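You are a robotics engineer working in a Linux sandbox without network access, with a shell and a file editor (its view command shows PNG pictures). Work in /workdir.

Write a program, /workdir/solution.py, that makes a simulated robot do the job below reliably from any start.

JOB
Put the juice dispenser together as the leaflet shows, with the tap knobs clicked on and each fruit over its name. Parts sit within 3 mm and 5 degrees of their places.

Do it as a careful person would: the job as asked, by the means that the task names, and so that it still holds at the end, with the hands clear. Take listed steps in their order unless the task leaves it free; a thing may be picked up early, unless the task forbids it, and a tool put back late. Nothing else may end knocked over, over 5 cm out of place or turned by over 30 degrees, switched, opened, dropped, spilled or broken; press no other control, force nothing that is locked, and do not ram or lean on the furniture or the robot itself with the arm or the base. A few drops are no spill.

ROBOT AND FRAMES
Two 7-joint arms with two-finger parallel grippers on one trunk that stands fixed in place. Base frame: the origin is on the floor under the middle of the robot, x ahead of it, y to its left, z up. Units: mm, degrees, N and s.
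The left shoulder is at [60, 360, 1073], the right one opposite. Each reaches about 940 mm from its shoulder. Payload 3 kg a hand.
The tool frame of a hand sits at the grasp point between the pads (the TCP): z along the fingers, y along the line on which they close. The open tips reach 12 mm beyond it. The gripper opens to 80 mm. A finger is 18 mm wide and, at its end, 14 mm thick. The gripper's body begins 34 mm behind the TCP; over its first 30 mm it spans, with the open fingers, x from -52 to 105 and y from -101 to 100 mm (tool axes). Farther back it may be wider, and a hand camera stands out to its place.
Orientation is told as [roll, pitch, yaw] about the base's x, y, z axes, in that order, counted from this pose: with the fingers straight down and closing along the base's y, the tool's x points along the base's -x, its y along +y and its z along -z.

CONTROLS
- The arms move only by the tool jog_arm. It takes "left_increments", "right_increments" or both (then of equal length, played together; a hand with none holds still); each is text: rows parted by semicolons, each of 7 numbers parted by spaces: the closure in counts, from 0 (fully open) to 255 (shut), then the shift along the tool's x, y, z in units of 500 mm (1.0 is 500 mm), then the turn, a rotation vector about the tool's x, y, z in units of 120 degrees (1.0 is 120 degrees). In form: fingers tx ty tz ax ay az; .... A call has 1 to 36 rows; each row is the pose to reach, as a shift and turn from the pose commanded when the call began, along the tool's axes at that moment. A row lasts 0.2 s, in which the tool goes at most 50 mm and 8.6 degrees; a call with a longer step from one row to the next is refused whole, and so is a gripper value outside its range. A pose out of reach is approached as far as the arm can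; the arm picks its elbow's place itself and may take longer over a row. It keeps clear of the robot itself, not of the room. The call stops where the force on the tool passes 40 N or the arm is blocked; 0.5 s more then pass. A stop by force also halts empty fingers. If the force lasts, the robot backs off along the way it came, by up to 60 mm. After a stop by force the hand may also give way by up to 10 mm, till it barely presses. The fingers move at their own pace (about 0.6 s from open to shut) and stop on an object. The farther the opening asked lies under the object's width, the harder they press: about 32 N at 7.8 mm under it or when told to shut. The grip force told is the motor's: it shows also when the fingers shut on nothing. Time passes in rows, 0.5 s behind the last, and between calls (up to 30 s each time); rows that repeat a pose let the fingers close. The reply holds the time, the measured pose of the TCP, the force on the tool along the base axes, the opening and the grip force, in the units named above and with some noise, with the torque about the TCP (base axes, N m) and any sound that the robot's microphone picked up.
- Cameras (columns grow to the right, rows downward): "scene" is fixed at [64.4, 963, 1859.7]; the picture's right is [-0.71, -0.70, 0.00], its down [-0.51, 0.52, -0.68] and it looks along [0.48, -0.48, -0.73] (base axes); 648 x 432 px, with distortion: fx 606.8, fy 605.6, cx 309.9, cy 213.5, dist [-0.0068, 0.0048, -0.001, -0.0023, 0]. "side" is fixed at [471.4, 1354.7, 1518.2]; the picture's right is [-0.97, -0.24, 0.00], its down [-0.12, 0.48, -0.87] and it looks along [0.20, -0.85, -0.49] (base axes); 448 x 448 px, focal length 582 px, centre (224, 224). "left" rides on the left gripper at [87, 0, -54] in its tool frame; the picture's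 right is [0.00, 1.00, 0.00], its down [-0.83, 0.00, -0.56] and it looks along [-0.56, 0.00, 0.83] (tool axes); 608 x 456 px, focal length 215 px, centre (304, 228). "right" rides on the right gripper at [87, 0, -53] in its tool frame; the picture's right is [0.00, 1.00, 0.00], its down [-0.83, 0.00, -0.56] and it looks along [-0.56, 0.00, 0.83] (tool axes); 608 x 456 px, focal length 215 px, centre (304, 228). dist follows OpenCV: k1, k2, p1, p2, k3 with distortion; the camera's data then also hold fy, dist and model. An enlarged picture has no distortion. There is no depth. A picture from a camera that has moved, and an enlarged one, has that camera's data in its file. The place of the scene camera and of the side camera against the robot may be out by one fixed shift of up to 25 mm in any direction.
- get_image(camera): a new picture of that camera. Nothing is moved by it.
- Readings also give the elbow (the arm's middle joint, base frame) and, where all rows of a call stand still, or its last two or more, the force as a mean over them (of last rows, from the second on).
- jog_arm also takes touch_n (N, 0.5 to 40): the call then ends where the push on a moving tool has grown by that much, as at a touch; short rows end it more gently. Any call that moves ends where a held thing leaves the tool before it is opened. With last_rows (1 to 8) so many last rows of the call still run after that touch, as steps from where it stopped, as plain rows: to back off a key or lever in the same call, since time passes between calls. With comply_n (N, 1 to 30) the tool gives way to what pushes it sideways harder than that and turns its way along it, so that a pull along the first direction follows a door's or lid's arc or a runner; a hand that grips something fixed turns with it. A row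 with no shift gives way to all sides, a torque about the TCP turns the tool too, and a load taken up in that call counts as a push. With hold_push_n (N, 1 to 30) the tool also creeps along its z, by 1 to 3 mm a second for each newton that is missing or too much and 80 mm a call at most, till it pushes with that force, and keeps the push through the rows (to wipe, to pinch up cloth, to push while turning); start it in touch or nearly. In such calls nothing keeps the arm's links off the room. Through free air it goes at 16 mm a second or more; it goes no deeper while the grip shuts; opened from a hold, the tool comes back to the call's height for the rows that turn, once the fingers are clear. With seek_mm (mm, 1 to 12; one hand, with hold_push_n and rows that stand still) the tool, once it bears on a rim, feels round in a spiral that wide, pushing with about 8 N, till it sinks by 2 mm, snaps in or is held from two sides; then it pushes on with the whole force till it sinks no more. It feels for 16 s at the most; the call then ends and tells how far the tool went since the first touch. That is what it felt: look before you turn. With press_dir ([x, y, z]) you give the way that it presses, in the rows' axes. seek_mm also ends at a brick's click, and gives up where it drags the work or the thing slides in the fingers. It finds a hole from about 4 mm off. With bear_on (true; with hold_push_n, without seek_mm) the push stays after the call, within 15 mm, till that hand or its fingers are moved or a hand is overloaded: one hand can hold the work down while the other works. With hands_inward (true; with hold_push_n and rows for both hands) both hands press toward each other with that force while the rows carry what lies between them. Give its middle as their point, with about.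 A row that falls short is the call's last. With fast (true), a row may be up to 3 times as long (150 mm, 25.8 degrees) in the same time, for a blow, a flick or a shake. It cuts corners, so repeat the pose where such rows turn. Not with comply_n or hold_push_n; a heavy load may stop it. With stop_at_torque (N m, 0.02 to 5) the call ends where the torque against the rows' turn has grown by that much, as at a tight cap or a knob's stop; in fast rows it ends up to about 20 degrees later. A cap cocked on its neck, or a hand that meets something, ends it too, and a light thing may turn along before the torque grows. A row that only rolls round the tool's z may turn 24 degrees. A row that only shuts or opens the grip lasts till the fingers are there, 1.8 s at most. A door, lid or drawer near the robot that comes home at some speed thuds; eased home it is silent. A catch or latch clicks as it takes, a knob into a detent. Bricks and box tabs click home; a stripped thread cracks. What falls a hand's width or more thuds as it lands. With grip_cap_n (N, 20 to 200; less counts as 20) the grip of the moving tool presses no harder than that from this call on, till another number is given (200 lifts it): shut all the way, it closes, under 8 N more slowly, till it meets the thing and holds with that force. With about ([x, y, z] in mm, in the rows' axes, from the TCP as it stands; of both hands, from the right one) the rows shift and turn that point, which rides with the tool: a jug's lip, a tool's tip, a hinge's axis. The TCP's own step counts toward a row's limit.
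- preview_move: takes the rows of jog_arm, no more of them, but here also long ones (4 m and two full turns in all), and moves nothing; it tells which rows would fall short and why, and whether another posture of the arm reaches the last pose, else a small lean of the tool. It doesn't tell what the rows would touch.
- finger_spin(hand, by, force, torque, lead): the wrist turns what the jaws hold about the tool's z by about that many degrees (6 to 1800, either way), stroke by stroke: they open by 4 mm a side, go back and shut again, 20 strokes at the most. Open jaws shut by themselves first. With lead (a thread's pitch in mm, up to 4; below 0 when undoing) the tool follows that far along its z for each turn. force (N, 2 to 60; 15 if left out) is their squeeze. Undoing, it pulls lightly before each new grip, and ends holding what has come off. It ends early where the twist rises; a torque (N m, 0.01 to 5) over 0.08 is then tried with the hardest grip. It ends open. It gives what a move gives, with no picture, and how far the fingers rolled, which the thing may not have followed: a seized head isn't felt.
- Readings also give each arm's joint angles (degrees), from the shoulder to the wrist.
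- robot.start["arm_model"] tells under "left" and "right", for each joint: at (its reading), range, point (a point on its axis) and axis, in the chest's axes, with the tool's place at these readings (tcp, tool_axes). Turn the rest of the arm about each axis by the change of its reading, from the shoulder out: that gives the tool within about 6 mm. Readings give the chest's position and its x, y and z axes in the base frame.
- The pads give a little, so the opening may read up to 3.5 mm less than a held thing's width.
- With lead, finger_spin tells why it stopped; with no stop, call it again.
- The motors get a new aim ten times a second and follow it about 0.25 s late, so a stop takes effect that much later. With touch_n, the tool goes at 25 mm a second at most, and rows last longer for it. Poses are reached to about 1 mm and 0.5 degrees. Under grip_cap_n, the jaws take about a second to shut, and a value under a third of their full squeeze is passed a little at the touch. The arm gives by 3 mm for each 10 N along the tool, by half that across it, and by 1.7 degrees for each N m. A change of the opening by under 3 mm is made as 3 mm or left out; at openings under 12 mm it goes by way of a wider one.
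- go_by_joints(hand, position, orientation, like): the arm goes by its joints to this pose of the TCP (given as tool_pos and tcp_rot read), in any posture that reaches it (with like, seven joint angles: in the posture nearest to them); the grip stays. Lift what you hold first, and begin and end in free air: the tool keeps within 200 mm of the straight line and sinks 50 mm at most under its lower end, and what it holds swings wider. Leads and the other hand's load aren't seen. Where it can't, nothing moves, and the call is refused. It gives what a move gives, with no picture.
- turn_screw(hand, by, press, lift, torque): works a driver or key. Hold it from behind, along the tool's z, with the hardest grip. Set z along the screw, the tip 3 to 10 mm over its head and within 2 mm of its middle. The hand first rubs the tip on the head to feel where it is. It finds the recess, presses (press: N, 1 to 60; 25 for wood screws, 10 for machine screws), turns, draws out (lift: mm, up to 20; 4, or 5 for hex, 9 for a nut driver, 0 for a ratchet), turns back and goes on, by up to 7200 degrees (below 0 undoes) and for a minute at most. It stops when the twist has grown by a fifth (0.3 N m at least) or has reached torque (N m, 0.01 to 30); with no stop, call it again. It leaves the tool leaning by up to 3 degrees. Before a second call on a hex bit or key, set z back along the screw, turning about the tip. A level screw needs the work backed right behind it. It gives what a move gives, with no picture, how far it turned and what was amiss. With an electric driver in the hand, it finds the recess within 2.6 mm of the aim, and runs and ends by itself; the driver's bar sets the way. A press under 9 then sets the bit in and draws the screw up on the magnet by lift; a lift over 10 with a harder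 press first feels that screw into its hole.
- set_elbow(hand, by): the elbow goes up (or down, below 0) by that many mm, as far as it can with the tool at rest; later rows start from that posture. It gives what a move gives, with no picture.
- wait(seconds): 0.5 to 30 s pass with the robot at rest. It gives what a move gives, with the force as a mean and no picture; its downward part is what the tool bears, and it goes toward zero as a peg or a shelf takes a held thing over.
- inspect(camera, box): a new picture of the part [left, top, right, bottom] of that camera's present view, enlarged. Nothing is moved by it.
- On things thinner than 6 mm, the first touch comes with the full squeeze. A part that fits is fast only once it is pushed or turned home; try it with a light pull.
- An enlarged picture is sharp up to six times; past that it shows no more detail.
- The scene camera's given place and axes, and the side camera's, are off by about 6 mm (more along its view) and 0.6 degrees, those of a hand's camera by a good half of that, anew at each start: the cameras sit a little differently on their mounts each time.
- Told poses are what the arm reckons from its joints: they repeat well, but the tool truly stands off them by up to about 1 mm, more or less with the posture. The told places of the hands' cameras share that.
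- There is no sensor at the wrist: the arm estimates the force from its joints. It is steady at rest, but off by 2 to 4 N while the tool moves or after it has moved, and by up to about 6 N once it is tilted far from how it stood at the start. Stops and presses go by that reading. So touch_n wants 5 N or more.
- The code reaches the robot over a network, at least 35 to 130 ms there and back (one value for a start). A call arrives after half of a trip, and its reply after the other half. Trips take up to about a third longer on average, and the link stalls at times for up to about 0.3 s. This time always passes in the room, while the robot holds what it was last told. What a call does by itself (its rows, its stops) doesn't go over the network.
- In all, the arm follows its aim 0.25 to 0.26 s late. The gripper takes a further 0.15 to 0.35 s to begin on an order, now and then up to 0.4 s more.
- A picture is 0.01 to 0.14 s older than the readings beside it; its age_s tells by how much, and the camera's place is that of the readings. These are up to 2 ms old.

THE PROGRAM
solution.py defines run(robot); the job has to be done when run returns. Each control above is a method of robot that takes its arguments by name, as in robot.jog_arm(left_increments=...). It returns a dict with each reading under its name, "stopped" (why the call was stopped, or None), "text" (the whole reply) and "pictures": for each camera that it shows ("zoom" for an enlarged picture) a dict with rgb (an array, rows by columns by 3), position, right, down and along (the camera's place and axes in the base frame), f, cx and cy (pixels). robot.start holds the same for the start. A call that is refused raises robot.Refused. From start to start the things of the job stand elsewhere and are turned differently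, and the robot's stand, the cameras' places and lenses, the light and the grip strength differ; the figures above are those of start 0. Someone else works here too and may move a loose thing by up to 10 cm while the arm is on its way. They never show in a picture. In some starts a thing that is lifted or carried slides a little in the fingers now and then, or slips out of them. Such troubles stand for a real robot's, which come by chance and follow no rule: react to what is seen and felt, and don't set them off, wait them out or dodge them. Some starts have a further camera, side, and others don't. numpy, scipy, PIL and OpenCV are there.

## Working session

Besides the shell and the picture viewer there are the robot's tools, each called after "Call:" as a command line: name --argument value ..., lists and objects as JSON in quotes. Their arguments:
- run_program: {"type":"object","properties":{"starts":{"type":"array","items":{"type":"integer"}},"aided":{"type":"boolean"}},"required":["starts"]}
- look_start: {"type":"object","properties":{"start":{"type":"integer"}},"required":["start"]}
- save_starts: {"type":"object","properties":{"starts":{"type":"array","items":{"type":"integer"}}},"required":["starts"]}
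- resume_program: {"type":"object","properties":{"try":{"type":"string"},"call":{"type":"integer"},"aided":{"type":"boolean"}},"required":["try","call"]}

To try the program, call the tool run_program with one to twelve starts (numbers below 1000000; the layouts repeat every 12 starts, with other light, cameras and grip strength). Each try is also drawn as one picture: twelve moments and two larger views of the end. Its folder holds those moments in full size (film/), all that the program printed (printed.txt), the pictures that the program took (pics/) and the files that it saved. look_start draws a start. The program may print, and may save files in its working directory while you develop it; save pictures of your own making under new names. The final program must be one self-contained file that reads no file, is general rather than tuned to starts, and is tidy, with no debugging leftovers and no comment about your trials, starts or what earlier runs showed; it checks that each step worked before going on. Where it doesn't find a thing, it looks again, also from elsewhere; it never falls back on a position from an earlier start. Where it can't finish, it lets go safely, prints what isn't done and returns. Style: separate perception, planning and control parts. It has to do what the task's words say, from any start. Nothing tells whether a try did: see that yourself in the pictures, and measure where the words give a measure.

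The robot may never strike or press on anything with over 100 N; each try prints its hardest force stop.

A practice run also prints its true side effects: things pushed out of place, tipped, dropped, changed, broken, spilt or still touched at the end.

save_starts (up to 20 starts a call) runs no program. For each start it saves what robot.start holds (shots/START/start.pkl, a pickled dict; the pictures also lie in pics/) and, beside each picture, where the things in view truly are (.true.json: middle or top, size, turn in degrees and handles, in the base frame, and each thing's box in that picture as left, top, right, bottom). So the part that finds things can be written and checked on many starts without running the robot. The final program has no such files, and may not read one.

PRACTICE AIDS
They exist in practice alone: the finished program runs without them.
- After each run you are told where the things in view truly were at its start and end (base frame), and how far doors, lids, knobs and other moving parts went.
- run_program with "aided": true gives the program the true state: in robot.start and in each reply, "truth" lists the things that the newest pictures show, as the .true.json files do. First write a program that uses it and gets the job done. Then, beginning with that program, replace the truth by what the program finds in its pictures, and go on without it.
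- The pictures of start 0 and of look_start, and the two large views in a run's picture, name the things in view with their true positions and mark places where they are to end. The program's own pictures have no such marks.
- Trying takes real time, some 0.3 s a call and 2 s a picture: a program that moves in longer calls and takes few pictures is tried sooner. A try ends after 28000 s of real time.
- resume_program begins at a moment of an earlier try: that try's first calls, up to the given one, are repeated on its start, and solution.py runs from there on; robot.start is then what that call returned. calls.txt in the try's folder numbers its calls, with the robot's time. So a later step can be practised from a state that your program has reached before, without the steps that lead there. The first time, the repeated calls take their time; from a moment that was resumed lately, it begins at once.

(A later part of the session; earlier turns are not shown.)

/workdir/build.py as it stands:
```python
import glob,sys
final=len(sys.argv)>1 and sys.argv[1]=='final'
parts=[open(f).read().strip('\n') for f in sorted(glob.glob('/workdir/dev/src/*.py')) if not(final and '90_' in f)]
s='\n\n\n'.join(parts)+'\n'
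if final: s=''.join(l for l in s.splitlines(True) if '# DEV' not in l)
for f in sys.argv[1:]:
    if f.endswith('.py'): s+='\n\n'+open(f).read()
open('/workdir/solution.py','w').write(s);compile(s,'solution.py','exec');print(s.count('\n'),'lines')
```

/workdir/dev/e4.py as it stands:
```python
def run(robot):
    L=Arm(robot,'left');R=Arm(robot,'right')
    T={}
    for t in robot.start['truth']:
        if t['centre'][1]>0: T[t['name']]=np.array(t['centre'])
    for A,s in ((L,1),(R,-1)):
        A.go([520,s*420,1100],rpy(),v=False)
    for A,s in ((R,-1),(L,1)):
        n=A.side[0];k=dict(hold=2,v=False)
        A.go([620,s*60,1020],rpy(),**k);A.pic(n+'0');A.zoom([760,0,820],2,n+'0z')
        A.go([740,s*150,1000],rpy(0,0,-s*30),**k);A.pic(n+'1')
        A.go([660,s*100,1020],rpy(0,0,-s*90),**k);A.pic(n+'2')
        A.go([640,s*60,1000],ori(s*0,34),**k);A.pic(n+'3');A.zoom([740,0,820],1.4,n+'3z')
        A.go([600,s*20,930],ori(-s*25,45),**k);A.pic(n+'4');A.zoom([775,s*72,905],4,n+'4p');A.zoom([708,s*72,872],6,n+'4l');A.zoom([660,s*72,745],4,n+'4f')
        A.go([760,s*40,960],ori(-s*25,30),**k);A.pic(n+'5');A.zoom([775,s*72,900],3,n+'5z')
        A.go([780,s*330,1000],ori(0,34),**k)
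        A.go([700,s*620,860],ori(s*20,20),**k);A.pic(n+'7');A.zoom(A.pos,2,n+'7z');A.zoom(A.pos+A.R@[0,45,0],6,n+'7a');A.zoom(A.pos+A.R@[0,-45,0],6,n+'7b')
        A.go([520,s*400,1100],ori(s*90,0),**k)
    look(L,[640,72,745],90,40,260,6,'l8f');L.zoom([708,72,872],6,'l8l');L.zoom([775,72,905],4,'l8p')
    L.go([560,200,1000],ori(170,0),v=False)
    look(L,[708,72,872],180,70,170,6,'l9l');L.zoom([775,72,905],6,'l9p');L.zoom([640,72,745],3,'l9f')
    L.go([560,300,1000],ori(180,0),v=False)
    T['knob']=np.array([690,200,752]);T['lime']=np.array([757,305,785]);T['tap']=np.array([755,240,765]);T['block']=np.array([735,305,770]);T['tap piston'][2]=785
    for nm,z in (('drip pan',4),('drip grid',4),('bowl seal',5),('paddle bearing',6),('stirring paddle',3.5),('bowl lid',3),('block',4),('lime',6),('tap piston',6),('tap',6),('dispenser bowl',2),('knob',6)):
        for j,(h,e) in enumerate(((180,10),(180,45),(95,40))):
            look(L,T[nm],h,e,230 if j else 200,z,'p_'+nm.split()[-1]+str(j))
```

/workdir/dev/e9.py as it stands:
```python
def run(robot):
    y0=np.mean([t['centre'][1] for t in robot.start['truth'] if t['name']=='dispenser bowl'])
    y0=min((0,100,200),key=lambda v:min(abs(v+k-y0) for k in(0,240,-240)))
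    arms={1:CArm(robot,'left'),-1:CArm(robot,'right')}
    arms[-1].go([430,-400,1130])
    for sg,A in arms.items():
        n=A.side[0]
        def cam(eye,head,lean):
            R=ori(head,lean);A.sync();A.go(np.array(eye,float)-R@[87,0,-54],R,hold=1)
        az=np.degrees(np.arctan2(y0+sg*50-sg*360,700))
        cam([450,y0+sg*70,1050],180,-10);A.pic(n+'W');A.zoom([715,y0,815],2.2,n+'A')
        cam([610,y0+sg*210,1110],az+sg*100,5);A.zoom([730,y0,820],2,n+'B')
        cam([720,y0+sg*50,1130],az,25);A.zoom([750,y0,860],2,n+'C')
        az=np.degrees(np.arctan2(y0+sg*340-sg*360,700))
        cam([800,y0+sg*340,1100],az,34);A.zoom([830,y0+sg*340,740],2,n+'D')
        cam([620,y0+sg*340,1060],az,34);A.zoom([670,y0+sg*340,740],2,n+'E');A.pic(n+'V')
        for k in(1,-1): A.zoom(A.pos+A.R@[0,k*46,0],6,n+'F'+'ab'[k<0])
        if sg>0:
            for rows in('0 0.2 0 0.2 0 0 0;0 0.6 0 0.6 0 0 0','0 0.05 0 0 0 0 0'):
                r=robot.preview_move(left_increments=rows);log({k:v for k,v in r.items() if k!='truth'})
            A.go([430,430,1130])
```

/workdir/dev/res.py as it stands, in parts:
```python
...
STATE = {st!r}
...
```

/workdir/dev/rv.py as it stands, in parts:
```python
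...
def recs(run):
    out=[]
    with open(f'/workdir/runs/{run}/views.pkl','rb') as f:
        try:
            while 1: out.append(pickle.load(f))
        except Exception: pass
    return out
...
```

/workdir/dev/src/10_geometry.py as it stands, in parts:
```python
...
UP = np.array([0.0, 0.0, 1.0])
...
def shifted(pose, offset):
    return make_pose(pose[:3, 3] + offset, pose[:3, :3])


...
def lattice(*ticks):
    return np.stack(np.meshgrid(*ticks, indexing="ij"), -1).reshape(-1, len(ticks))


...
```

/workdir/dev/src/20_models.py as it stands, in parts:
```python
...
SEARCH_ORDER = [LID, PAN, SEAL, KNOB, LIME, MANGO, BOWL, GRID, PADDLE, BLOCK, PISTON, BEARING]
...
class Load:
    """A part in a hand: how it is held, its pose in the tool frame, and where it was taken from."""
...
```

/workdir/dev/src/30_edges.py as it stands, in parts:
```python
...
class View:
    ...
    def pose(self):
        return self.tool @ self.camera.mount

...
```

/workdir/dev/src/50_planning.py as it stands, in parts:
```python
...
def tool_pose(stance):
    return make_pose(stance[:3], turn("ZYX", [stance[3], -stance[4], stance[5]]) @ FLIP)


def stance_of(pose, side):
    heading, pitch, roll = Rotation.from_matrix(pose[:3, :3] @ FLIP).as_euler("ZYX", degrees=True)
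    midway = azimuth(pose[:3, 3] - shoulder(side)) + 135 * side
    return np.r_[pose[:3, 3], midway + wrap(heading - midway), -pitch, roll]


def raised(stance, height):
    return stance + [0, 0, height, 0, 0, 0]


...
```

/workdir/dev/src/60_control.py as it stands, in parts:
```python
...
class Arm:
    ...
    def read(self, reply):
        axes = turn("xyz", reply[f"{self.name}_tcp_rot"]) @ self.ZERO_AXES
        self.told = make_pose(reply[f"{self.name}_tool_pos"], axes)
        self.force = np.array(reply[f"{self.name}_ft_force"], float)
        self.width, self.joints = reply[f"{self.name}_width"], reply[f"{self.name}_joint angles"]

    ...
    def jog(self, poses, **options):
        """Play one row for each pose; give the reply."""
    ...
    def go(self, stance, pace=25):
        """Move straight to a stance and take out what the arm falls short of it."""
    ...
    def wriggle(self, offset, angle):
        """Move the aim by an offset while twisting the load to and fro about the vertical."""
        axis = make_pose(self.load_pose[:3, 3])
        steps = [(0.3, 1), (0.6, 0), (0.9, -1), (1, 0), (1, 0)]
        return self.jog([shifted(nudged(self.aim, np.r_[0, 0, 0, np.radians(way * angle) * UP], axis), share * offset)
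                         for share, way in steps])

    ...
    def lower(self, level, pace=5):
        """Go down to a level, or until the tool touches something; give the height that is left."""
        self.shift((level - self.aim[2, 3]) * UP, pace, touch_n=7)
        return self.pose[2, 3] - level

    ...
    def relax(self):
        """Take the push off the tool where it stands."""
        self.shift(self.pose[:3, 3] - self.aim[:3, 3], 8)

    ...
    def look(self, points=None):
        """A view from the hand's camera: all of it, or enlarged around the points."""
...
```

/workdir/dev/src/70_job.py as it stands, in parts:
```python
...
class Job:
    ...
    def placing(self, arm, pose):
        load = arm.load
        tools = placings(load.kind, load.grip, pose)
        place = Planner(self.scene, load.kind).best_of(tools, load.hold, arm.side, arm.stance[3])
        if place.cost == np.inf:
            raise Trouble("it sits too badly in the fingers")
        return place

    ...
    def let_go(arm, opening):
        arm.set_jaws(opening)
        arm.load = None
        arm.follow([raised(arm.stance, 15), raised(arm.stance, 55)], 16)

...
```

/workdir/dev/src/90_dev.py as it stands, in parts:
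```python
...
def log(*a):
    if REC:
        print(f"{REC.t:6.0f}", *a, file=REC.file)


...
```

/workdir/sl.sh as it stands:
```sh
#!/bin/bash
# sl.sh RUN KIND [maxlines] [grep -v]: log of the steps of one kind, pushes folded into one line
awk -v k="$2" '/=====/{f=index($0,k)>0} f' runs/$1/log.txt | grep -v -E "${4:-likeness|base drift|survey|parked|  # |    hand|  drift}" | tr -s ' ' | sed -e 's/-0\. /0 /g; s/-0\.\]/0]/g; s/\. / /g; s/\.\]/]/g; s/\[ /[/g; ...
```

View /workdir/runs/019_start2/film.png

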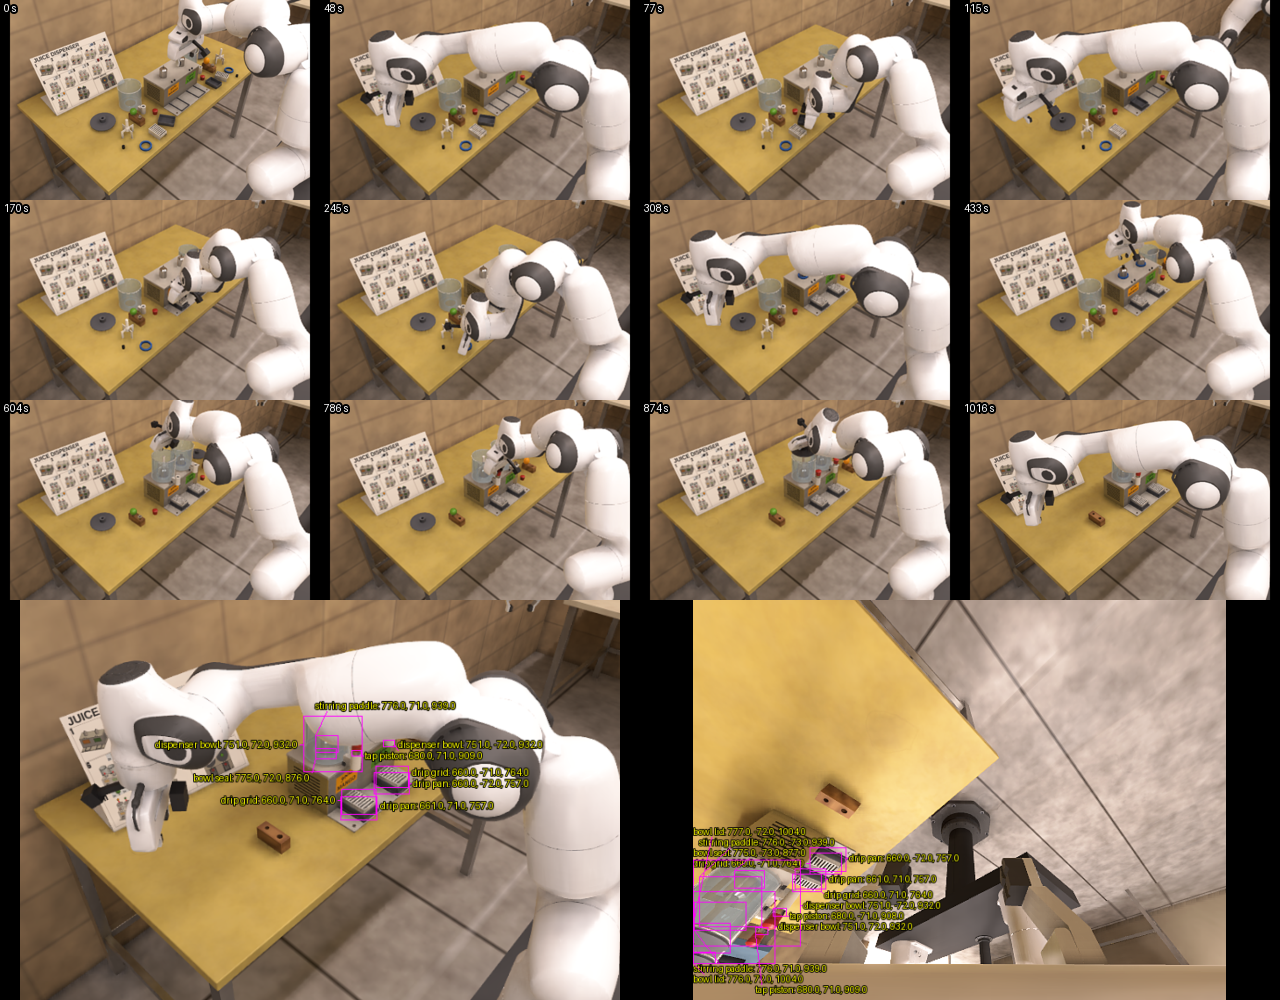

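```bash
cd /workdir && X="likeness|base drift|survey|parked|  # |    hand|track|grip"; ./sl.sh 019_start0 piston 40 "$X"; for s in 2 7; do echo "--- $s"; ./sl.sh 019_start$s piston 40 "$X";./sl.sh 019_start$s knob 40 "$X"; done; grep -B1 gone runs/019_start11/log.txt | head -5
```

```text
 643 ===== piston 1
 651 move 1 [712 404 791 0 22] -15.0 0.5 0 35.5
 674 in hand d[0.2 0.2 -0.1] r[-0.1 0.3 0] | truth [0.2 0.2 0.7] tilt 0 yaw -105.0
 674 drift d[0.1 0.6 0] r[0 0 -0.1]
 678 above [-17 20 34 120 -26 23 -160] | truth [0.4 0.6 1] tilt 0 yaw -105.0
 679 ! touch
   push 959.7:0,-1,2 958.5:1,1,9 955.8:-2,1,10 953.1:-3,1,14 948.7:1,0,8 947.8:-4,0,14 946.6:-4,1,15 w20.8
 688 gap 17.4 False
   push 946.6:-4,1,15 944.2:-6,0,19 942.3:-5,2,21 939.7:-5,3,19 937.1:-5,3,20 933.9:-6,1,20 931.5:-6,2,20 931.2:-5,3,23 930.9:-5,3,25 w21.1
 701 gap 1.7 False
 705 left d[0.8 -5.5 1.3] r[-6.6 0.8 0] [0.33 0.77] | truth [1.4 0.6 13] tilt 4 yaw -107.0
 705 ===== piston -1
 711 move -1 [712 -206 791 15 22] 15.0 0.8 0 35.5
 731 in hand d[0.3 0 -0.3] r[0 0.3 0] 
 731 drift d[0.4 -0.2 0] r[0 0 0.1]
 733 above [19 30 15 99 -25 33 -146] 
 734 ! touch
   push 961.1:-2,2,1 959.7:-3,-1,6 956.6:-2,2,8 953.7:-2,2,11 952.5:-4,0,14 951.6:-1,1,12 950.1:-3,-1,15 949:-3,0,15 w20.8
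 745 gap 19.1 False
   push 949:-3,0,15 947.1:-6,1,19 942.8:-6,-2,17 940.5:-7,0,21 939:-6,0,21 937.1:-5,3,18 935.3:-6,-1,23 w21.3
 755 gap 5.4 False
 758 in hand d[2.6 0.2 -10.1] r[-0.2 -1.2 -0.1] 
 758 drift d[0.7 -0.5 0] r[0 0 0]
 763 above [26 31 8 98 -29 35 -126] 
 765 ! touch
   push 947:1,1,-1 944.6:-1,1,2 941.9:-7,-2,6 937.7:-10,-4,9 934.6:-11,-1,11 933.2:-10,-3,12 932:-7,-1,13 930.7:-6,1,14 928.7:-2,2,11 926.7:-6,1,14 924.6:-2,0,13 923.8:-4,3,15 w21.1
 782 gap 4.3 False
   push 923.8:-4,3,15 922.7:-7,1,20 921.5:-9,-1,21 921.3:-7,0,22 921.1:-5,1,24 w20.8
 788 gap 1.6 False
 793 left d[0.5 1.1 -0.6] r[1.5 -0.7 0] [0.08 0.83] 
 793 TROUBLE it does not show in its place
 857 untwist [-57 22 38 93 -14 70 -151]
 859 -> [-26 18 1 93 0 69 -160]
--- 2
 645 ===== piston 1
 651 move 1 [712 305 791 0 22] -15.0 0.5 0 35.5
 672 in hand d[0.3 0 -0.2] r[0 0.3 0] | truth [0.3 -0.1 -0.2] tilt 0 yaw -105.0
 672 drift d[0.2 0 0] r[0 0 0]
 676 above [6 23 19 112 -23 26 -154] | truth [-0.6 0.1 -0.3] tilt 0 yaw -105.0
 678 ! touch
   push 956.8:1,1,1 955.8:1,1,7 951:0,1,7 946:2,0,6 941.3:2,0,7 935.8:0,2,7 931.2:2,0,6 930.2:0,1,13 930:-1,2,17 w20.7
 691 gap -0.0 False
 695 left d[-0.4 -1 0.3] r[-0.7 -0.3 0] [0.79 0.77] | truth [-0.6 -0.9 0.7] tilt 0 yaw -105.0
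 695 ===== piston -1
 702 move -1 [712 -305 791 0 22] 15.0 0.5 0 35.5
 721 in hand d[0.3 0 -0.1] r[0 0.3 0] 
 721 drift d[0.4 0.1 0] r[0 0 0]
 723 above [11 22 15 112 -20 26 -155] 
 725 ! touch
   push 957:0,1,0 956.7:-2,0,6 953.5:-1,0,10 950.4:-2,0,10 948.8:-3,-1,13 947.5:-4,-1,13 945.3:-2,-1,14 942.8:-3,-2,11 940.1:-3,-1,12 937.2:-1,0,10 934.1:-3,-1,12 931.5:-3,-1,11 929.7:-3,0,13 929.4:-6,-2,18 w20.7
 746 gap -0.9 False
 750 left d[0.1 -0.6 0] r[0 2.1 0] [0.86 0.85] 
 750 ===== knob 1
 757 move 1 [708 204 764 120 -10] 180.0 2.4 1 41.5
 778 in hand d[0.1 0 -0.4] r[0 0.1 0] 
 778 drift d[-0.2 -0.3 0] r[0 0 0]
 782 above [30 25 -4 102 -3 43 28] 
   push 951.1:0,0,2 950.7:-1,1,10 950.2:-4,2,18 w26.9
 789 ! None ['heard: snap']
 789 gap 0.2 True
 793 left d[-0.4 -1 0.5] r[0 0.1 0] [0.96 1] 
 793 ===== knob -1
 800 move -1 [705 -198 764 -120 -10] -180.0 3.2 1 41.5
 820 in hand d[0.1 -0.1 0] r[0.1 0.1 0] 
 820 drift d[0.6 0.1 0] r[0 0 -0.1]
 824 above [36 26 -12 102 1 44 25] 
 826 ! touch
   push 952.2:2,0,0 951.8:0,-1,8 951.3:-3,-1,15 w26.5
 831 ! None ['heard: snap']
 831 gap -0.0 True
 835 left d[0.1 0.7 0.3] r[0 0.1 0] [0.97 1] 
--- 7
 582 ===== piston 1
 590 move 1 [712 505 791 14 22] -0.0 0.4 0 35.5
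 612 in hand d[0.2 0 -0.2] r[0.1 0.3 0] | truth [-0.6 0.7 0.4] tilt 0 yaw -104.0
 612 drift d[0.4 -0.6 0] r[0 0 -0.1]
 616 above [-23 15 30 124 -24 22 -154] | truth [0.6 -0.6 0.7] tilt 1 yaw -104.0
 618 ! touch
   push 956.6:0,0,2 956:-1,-1,9 952.6:-3,0,8 947.4:-2,1,8 942.9:-1,-1,6 938.4:-2,0,7 932.8:-2,0,7 930.4:-3,1,11 929.5:-5,1,18 w20.7
 631 gap -0.7 False
 635 left d[-0.8 -1.6 -0.1] r[-0.5 0.7 0] [0.77 0.79] | truth [-0.4 -0.6 0.7] tilt 1 yaw -103.0
 635 ===== piston -1
 635 move 1 [712 -105 791 -15 22] 0.0 2.0 0 35.5
 659 in hand d[0.3 0.1 0.1] r[-0.1 0.3 0] 
 659 drift d[0.1 -0.2 0] r[0 0 0]
 663 above [-6 21 28 115 -35 30 -133] 
 665 ! touch
   push 956.5:-2,-1,0 956:-2,0,7 951.9:-1,1,10 949.5:-2,-1,12 948.4:-6,-1,14 946.3:-2,-2,13 944.1:-1,-3,9 940.4:-2,-3,12 937.6:-2,-3,10 933.9:-4,0,12 931.4:-4,-1,10 928.8:-4,0,12 928.7:-5,0,17 w20.7
 684 gap -1.6 False
 688 left d[-0.8 -0.8 0.4] r[0.1 1.1 0] [0.81 0.81] 
 688 ===== knob 1
 688 move 1 [704 400 764 90 -10] 180.0 2.8 1 41.5
 709 in hand d[0.1 0 -0.3] r[0 0.1 0] 
 709 drift d[0 -1.1 0] r[0 0 0]
 713 above [1 16 8 117 -6 37 13] 
   push 951.7:0,1,2 951.2:-3,0,10 950.7:-5,2,18 w26.9
 720 ! None ['heard: snap']
 720 gap 0.0 True
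 724 left d[-0.5 -1.1 0.4] r[-0.1 0.2 0] [0.97 1] 
 724 ===== knob -1
 724 move 1 [707 3 765 240 -20] 195.0 3.2 1 41.5
 743 in hand d[0 0 -0.4] r[0 0 0] 
 743 drift d[-0.7 -1.3 0] r[0 0 0]
 747 above [12 20 9 115 -21 28 37] 
 749 ! touch
   push 952.9:-1,1,1 952.4:-2,2,9 w26.7
 752 ! None ['heard: snap']
 752 gap 0.3 True
 757 left d[-1 -1.7 0.2] r[-0.2 0.3 0] [0.96 1] 
   530     likeness knob [0.32 0.72] d[-0.4 -0.8 -0. ] r[-0. -0. -0.]
   530   gone knob [709.83 -89.86 752.23]
--
   543     likeness knob [0.28 0.78] d[-0.4 -0.1  0. ] r[ 0. -0. -0.]
   543   gone knob [709.71 -90.75 752.23]
```

```bash
cd /workdir && P(){ awk -v a=$2 -v b=$3 '$1>=a&&$1<=b&&/push/' runs/$1/log.txt | tr -d '[]' | awk '{printf "%s,%s,%s:%d,%d,%d  ",$3,$4,$5,$6,$7,$8}END{print "\n"}'; }; P 019_start0 678 702; P 019_start0 733 756; P 019_start2 676 692; P 019_start2 723 747; P 019_start7 663 685;  awk '$1>=670&&$1<=795&&/  # /' runs/019_start0/log.txt | tr -s ' ' | tr '\n' ';'; grep -B6 -A3 "passed its limit" runs/019_start2/log.txt | cut -c1-140; grep -B3 "gone knob" runs/019_start11/log.txt | grep "#" | head -1
```

```text
678.2,172.,959.7:0,-1,2  678.4,171.9,958.5:1,1,9  678.8,171.5,955.8:-2,1,10  678.1,171.8,953.1:-3,1,14  678.1,171.9,948.7:1,0,8  678.2,171.6,947.8:-4,0,14  678.1,171.4,946.6:-4,1,15  678.1,171.4,946.6:-4,1,15  677.9,171.3,944.2:-6,0,19  677.6,171.6,942.3:-5,2,21  676.8,171.6,939.7:-5,3,19  677.2,171.3,937.1:-5,3,20  676.5,171.5,933.9:-6,1,20  676.2,171.6,931.5:-6,2,20  675.7,171.6,931.2:-5,3,23  675.4,171.6,930.9:-5,3,25  

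679.5,26.7,961.1:-2,2,1  679.2,27.3,959.7:-3,-1,6  679.5,27.2,956.6:-2,2,8  679.1,27.9,953.7:-2,2,11  678.8,28.,952.5:-4,0,14  679.,27.8,951.6:-1,1,12  678.6,27.7,950.1:-3,-1,15  678.,28.4,949.:-3,0,15  678.,28.4,949.:-3,0,15  678.5,28.7,947.1:-6,1,19  678.5,28.7,942.8:-6,-2,17  677.5,29.3,940.5:-7,0,21  677.,29.5,939.:-6,0,21  676.8,29.5,937.1:-5,3,18  676.6,29.6,935.3:-6,-1,23  

679.6,71.8,956.8:1,1,1  679.1,71.4,955.8:1,1,7  678.7,71.4,951.:0,1,7  678.9,71.5,946.:2,0,6  678.5,71.4,941.3:2,0,7  678.7,71.4,935.8:0,2,7  678.7,71.2,931.2:2,0,6  678.6,71.3,930.2:0,1,13  678.6,71.2,930.:-1,2,17  

678.8,-71.9,957.:0,1,0  679.1,-72.4,956.7:-2,0,6  678.8,-72.2,953.5:-1,0,10  679.1,-72.,950.4:-2,0,10  678.9,-71.9,948.8:-3,-1,13  678.7,-71.6,947.5:-4,-1,13  678.7,-71.7,945.3:-2,-1,14  678.4,-71.8,942.8:-3,-2,11  678.6,-71.6,940.1:-3,-1,12  678.4,-71.9,937.2:-1,0,10  678.4,-71.9,934.1:-3,-1,12  678.4,-71.9,931.5:-3,-1,11  678.1,-71.8,929.7:-3,0,13  678.1,-71.7,929.4:-6,-2,18  

678.4,127.1,956.5:-2,-1,0  678.6,126.7,956.:-2,0,7  678.2,126.8,951.9:-1,1,10  678.4,127.2,949.5:-2,-1,12  678.8,126.7,948.4:-6,-1,14  677.9,127.2,946.3:-2,-2,13  677.8,126.9,944.1:-1,-3,9  678.3,127.1,940.4:-2,-3,12  678.2,127.,937.6:-2,-3,10  678.3,126.6,933.9:-4,0,12  678.1,126.8,931.4:-4,-1,10  678.,126.5,928.8:-4,0,12  677.8,126.6,928.7:-5,0,17  

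 674 # 78; 674 # 79; 705 # 80; 716 # 81; 719 # 82; 731 # 83; 731 # 84; 758 # 85; 758 # 86; 793 # 87;   315     likeness piston [0.74 0.79] d[-0.1  0.7  0. ] r[ 0. -0.  0.]
   315     likeness seal [0.98 1.  ] d[-0.4  0.3  0. ] r[0. 0. 0.]
   315     likeness bearing [1. 1.] d[-0.5  0.3 -0. ] r[0. 0. 0.]
   319   # 41
   319     likeness seal [1. 1.] d[-0.7  0.  -0. ] r[ 0. -0. -0.]
   319   track d[-0.7  0.  -0. ] r[ 0. -0. -0.] | truth [0.9 0.  0.4] tilt 0 yaw -99.0
   325     ! stopped in row 1 (right hand): the force on the tool passed its limit at 40 N (the readings are from ['stopped in row 1 (right 
   325   grip 40.5 [ -14.   37.    9.  125.  -26.    7. -163.]
   331   # 42
   331     hand 0.95 d[ 0.  -0.1  0.5] r[ 0.  -0.1 -0. ]
```

```bash
cd /workdir && cat > dev/tr.py <<'EOF'
import sys;args=sys.argv[1:];sys.argv=['x']
exec(open('/workdir/dev/rv.py').read())
for i in args[2:]:
    print(i,[(t['name'].split()[-1],[round(c) for c in t['centre']],t['foot_top_z'],t['tilt']) for t in recs(args[0])[int(i)]['truth'] if any(k in t['name'] for k in args[1].split(','))])
EOF
python3 dev/tr.py 019_start0 "dispenser,piston" 79 80 84 85 87; grep -B8 "gone knob" runs/019_start11/log.txt | grep "#" | head -1; python3 dev/rv.py 019_start0 78 80 85 87 019_start2 80 019_start11 62 raw
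```

```text
79 [('bowl', [751, 172, 932], [870.0, 995.0], 0), ('piston', [680, 171, 965], [937.0, 992.0], 0), ('bowl', [751, 28, 932], [870.0, 995.0], 0)]
80 [('bowl', [751, 172, 932], [870.0, 995.0], 0), ('piston', [681, 172, 921], [893.0, 950.0], 4), ('bowl', [751, 28, 932], [870.0, 995.0], 0)]
84 [('bowl', [751, 172, 932], [870.0, 995.0], 0), ('piston', [681, 172, 921], [893.0, 950.0], 4), ('bowl', [751, 28, 932], [870.0, 995.0], 0)]
85 [('bowl', [751, 172, 932], [870.0, 995.0], 0), ('piston', [681, 172, 921], [893.0, 950.0], 4), ('bowl', [751, 26, 969], [895.0, 1043.0], 8)]
87 [('bowl', [751, 172, 932], [870.0, 995.0], 0), ('piston', [681, 172, 921], [893.0, 950.0], 4), ('bowl', [745, 20, 937], [864.0, 1011.0], 7)]
   530   # 60
```

View /tmp/m.png

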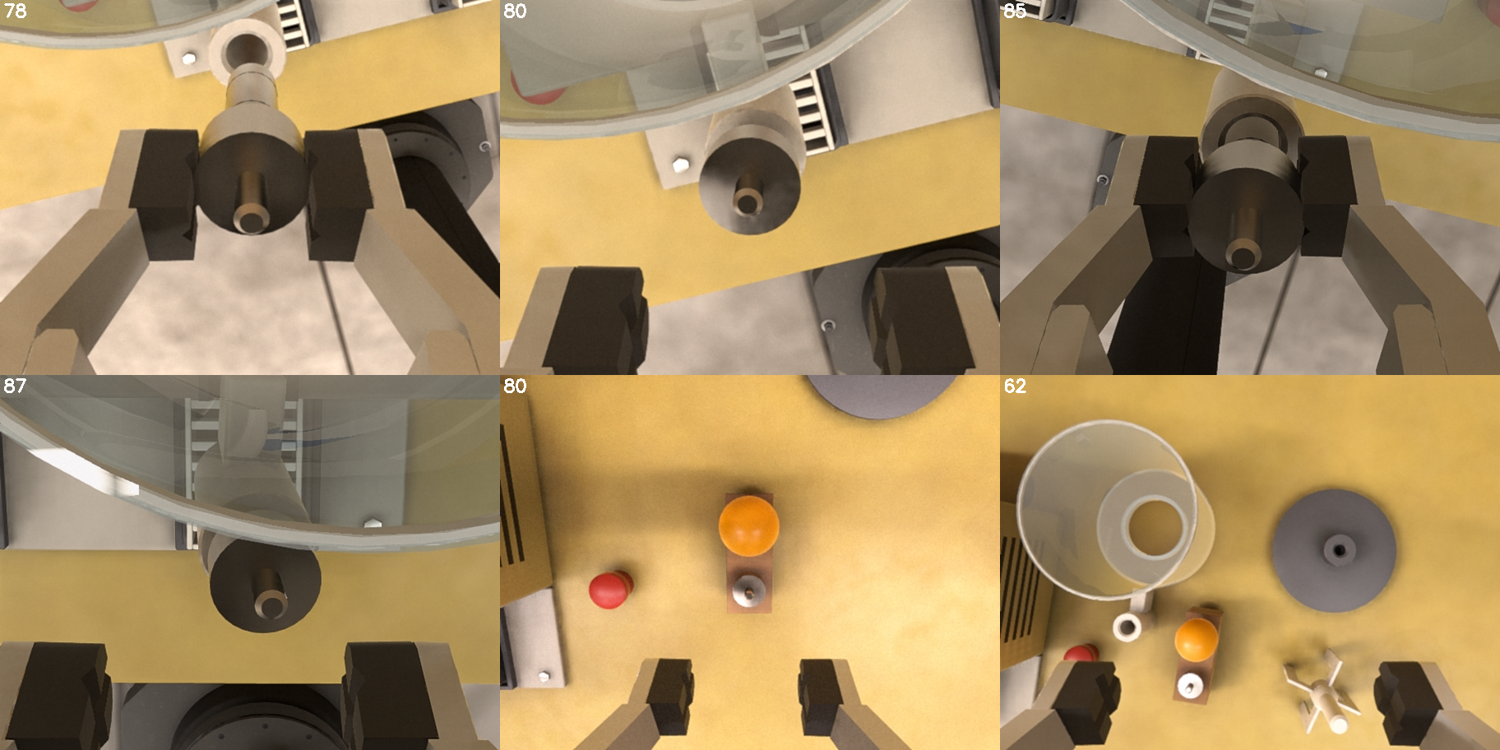

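```bash
cd /workdir && cat > /tmp/b0.py <<'EOF'
def tell(job,arm,y,rest,level):
    T=job.robot.get_image(camera=arm.name).get('truth') or []
    o=[(t['name'][-4:],t['centre'][0],t['foot_top_z'],t['tilt']) for t in T if t['name'] in('dispenser bowl','tap piston') and abs(t['centre'][1]-y)<30]
    log(np.round(arm.pose[:2,3],1),round(arm.pose[2,3]-level,1),np.round(arm.force-rest),str(o).replace('.0','').replace("'",""))
def prep(job,side,station,nudge=(0,0)):
    arm=job.arms[side];arm.opening=0;KN={k.name:k for k in SEARCH_ORDER};kind=KN[STATE['held'][0]]
    arm.load=Load(kind,kind.holds[0],np.array(STATE['held'][1]),None);seat=job.scene.seat(kind,station)
    view = arm.look(seat[:3, 3] + lattice([-100, 100], [-100, 100], [0]))
    drift = shifted(job.scene.drift(view, kind, seat, (kind.shape, arm.load_pose)), [*nudge, 0])
    goal=stance_of(drift@tool_pose(job.placing(arm,seat).stance),side)
    arm.go(raised(goal,kind.entry+4),12)
    return arm,seat,goal
EOF
cat /tmp/b0.py - > /tmp/b.py <<'EOF'
def trial(job):
    arm,seat,goal=prep(job,1,1);rest=arm.force;level=goal[2]
    arm.lower(level,3)
    for k in range(16):
        tell(job,arm,172,rest,level);f=(arm.force-rest)[2]
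        if f>17 : break
        arm.wriggle(-3*UP,0)
    for k in range(10):
        if arm.pose[2,3]<level+1: break
        f=(arm.force-rest)[2];d=np.clip((16-f)/1.7,-2,5)
        arm.jog([shifted(arm.aim,[x,0,-d*s]) for x,s in((-1.5,.5),(-1.5,1),(1,1),(1,1),(0,1),(0,1))]);log('dither')
        tell(job,arm,172,rest,level)
    arm.relax();job.let_go(arm,35);tell(job,arm,172,rest,level)
EOF
python3 dev/res.py 019_start0 79 /tmp/b.py
```

```text
1780 lines
view 79 is call 424
```

```bash
cd /workdir && ls && wc -l dev/src/* && cat build.py && cat dev/ed.py && cat /tmp/b0.py /tmp/b.py && cat dev/res.py
```

```text
build.py
dev
lg.sh
mont.py
pics
runs
shots
showtrue.py
sl.sh
solution.py
start0
  271 dev/src/10_geometry.py
  201 dev/src/20_models.py
  196 dev/src/30_edges.py
  301 dev/src/40_finding.py
  229 dev/src/50_planning.py
  175 dev/src/60_control.py
  288 dev/src/70_job.py
   66 dev/src/90_dev.py
 1727 total
import glob,sys
final=len(sys.argv)>1 and sys.argv[1]=='final'
parts=[open(f).read().strip('\n') for f in sorted(glob.glob('/workdir/dev/src/*.py')) if not(final and '90_' in f)]
s='\n\n\n'.join(parts)+'\n'
if final: s=''.join(l for l in s.splitlines(True) if '# DEV' not in l)
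for f in sys.argv[1:]:
    if f.endswith('.py'): s+='\n\n'+open(f).read()
open('/workdir/solution.py','w').write(s);compile(s,'solution.py','exec');print(s.count('\n'),'lines')
import glob
def F(k): return glob.glob(f'/workdir/dev/src/{k}*.py')[0]
def sub(k,a,b):
    s=open(F(k)).read();assert s.count(a)==1,(k,a,s.count(a));open(F(k),'w').write(s.replace(a,b))
def between(k,a,b,new):
    s=open(F(k)).read();assert s.count(a)==1,(k,a,s.count(a));i=s.index(a);j=s.index(b,i+1) if b else len(s);open(F(k),'w').write(s[:i]+new+s[j:])
def tell(job,arm,y,rest,level):
    T=job.robot.get_image(camera=arm.name).get('truth') or []
    o=[(t['name'][-4:],t['centre'][0],t['foot_top_z'],t['tilt']) for t in T if t['name'] in('dispenser bowl','tap piston') and abs(t['centre'][1]-y)<30]
    log(np.round(arm.pose[:2,3],1),round(arm.pose[2,3]-level,1),np.round(arm.force-rest),str(o).replace('.0','').replace("'",""))
def prep(job,side,station,nudge=(0,0)):
    arm=job.arms[side];arm.opening=0;KN={k.name:k for k in SEARCH_ORDER};kind=KN[STATE['held'][0]]
    arm.load=Load(kind,kind.holds[0],np.array(STATE['held'][1]),None);seat=job.scene.seat(kind,station)
    view = arm.look(seat[:3, 3] + lattice([-100, 100], [-100, 100], [0]))
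    drift = shifted(job.scene.drift(view, kind, seat, (kind.shape, arm.load_pose)), [*nudge, 0])
    goal=stance_of(drift@tool_pose(job.placing(arm,seat).stance),side)
    arm.go(raised(goal,kind.entry+4),12)
    return arm,seat,goal
def tell(job,arm,y,rest,level):
    T=job.robot.get_image(camera=arm.name).get('truth') or []
    o=[(t['name'][-4:],t['centre'][0],t['foot_top_z'],t['tilt']) for t in T if t['name'] in('dispenser bowl','tap piston') and abs(t['centre'][1]-y)<30]
    log(np.round(arm.pose[:2,3],1),round(arm.pose[2,3]-level,1),np.round(arm.force-rest),str(o).replace('.0','').replace("'",""))
def prep(job,side,station,nudge=(0,0)):
    arm=job.arms[side];arm.opening=0;KN={k.name:k for k in SEARCH_ORDER};kind=KN[STATE['held'][0]]
    arm.load=Load(kind,kind.holds[0],np.array(STATE['held'][1]),None);seat=job.scene.seat(kind,station)
    view = arm.look(seat[:3, 3] + lattice([-100, 100], [-100, 100], [0]))
    drift = shifted(job.scene.drift(view, kind, seat, (kind.shape, arm.load_pose)), [*nudge, 0])
    goal=stance_of(drift@tool_pose(job.placing(arm,seat).stance),side)
    arm.go(raised(goal,kind.entry+4),12)
    return arm,seat,goal
def trial(job):
    arm,seat,goal=prep(job,1,1);rest=arm.force;level=goal[2]
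    arm.lower(level,3)
    for k in range(16):
        tell(job,arm,172,rest,level);f=(arm.force-rest)[2]
        if f>17 : break
        arm.wriggle(-3*UP,0)
    for k in range(10):
        if arm.pose[2,3]<level+1: break
        f=(arm.force-rest)[2];d=np.clip((16-f)/1.7,-2,5)
        arm.jog([shifted(arm.aim,[x,0,-d*s]) for x,s in((-1.5,.5),(-1.5,1),(1,1),(1,1),(0,1),(0,1))]);log('dither')
        tell(job,arm,172,rest,level)
    arm.relax();job.let_go(arm,35);tell(job,arm,172,rest,level)
# res.py RUN VIEW body.py : build a solution that restores the job's state at that view, then runs trial(job)
import sys,pickle,re,subprocess,numpy as np
run,iv,body=sys.argv[1],int(sys.argv[2]),sys.argv[3]
R=[]
with open(f'/workdir/runs/{run}/views.pkl','rb') as f:
    try:
        while 1: R.append(pickle.load(f))
    except Exception: pass
L=open(f'/workdir/runs/{run}/log.txt').read()
bases={int(m[1]):([float(x) for x in m[2].split()],float(m[3]),[float(x) for x in m[4].split()]) for m in re.finditer(r' base (-?1) \[(.*?)\] (\S+) \[(.*?)\]',L)}
mounts={s:next(d['mount'] for d in R[::-1] if np.allclose(d['grey'],b[2],atol=.02)).tolist() for s,b in bases.items()}
d=R[iv]
st=dict(things=[(n,p.tolist(),f) for n,p,f in d['things']],bases=bases,mounts=mounts,held=d['held'] and (d['held'][0],d['held'][1].tolist()))
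open('/tmp/res_.py','w').write(f'''
STATE = {st!r}
def run(robot):
    robot = Recorder(robot); job = Job(robot); robot.job = job
    KN = {{k.name: k for k in SEARCH_ORDER + [BASE]}}
    job.scene = Scene(np.array(STATE["things"][0][1]))
    job.scene.things = [Thing(KN[n], np.array(p), f) for n, p, f in STATE["things"]]
    for s, arm in job.arms.items():
        xyz, yaw, grey = STATE["bases"][s]
        arm.camera = Camera(np.array(STATE["mounts"][s]), np.array(grey)); arm.opening = arm.width
        arm.correction = job.scene.base @ inverse(make_pose(xyz, turn("z", yaw)))
    trial(job)
'''+open(body).read())
subprocess.run(['python3','/workdir/build.py','/tmp/res_.py'])
pics=[l.split()[0] for l in open(f'/workdir/runs/{run}/calls.txt') if 'inspect' in l or 'get_image' in l]
print('view',iv,'is call',pics[iv])
```

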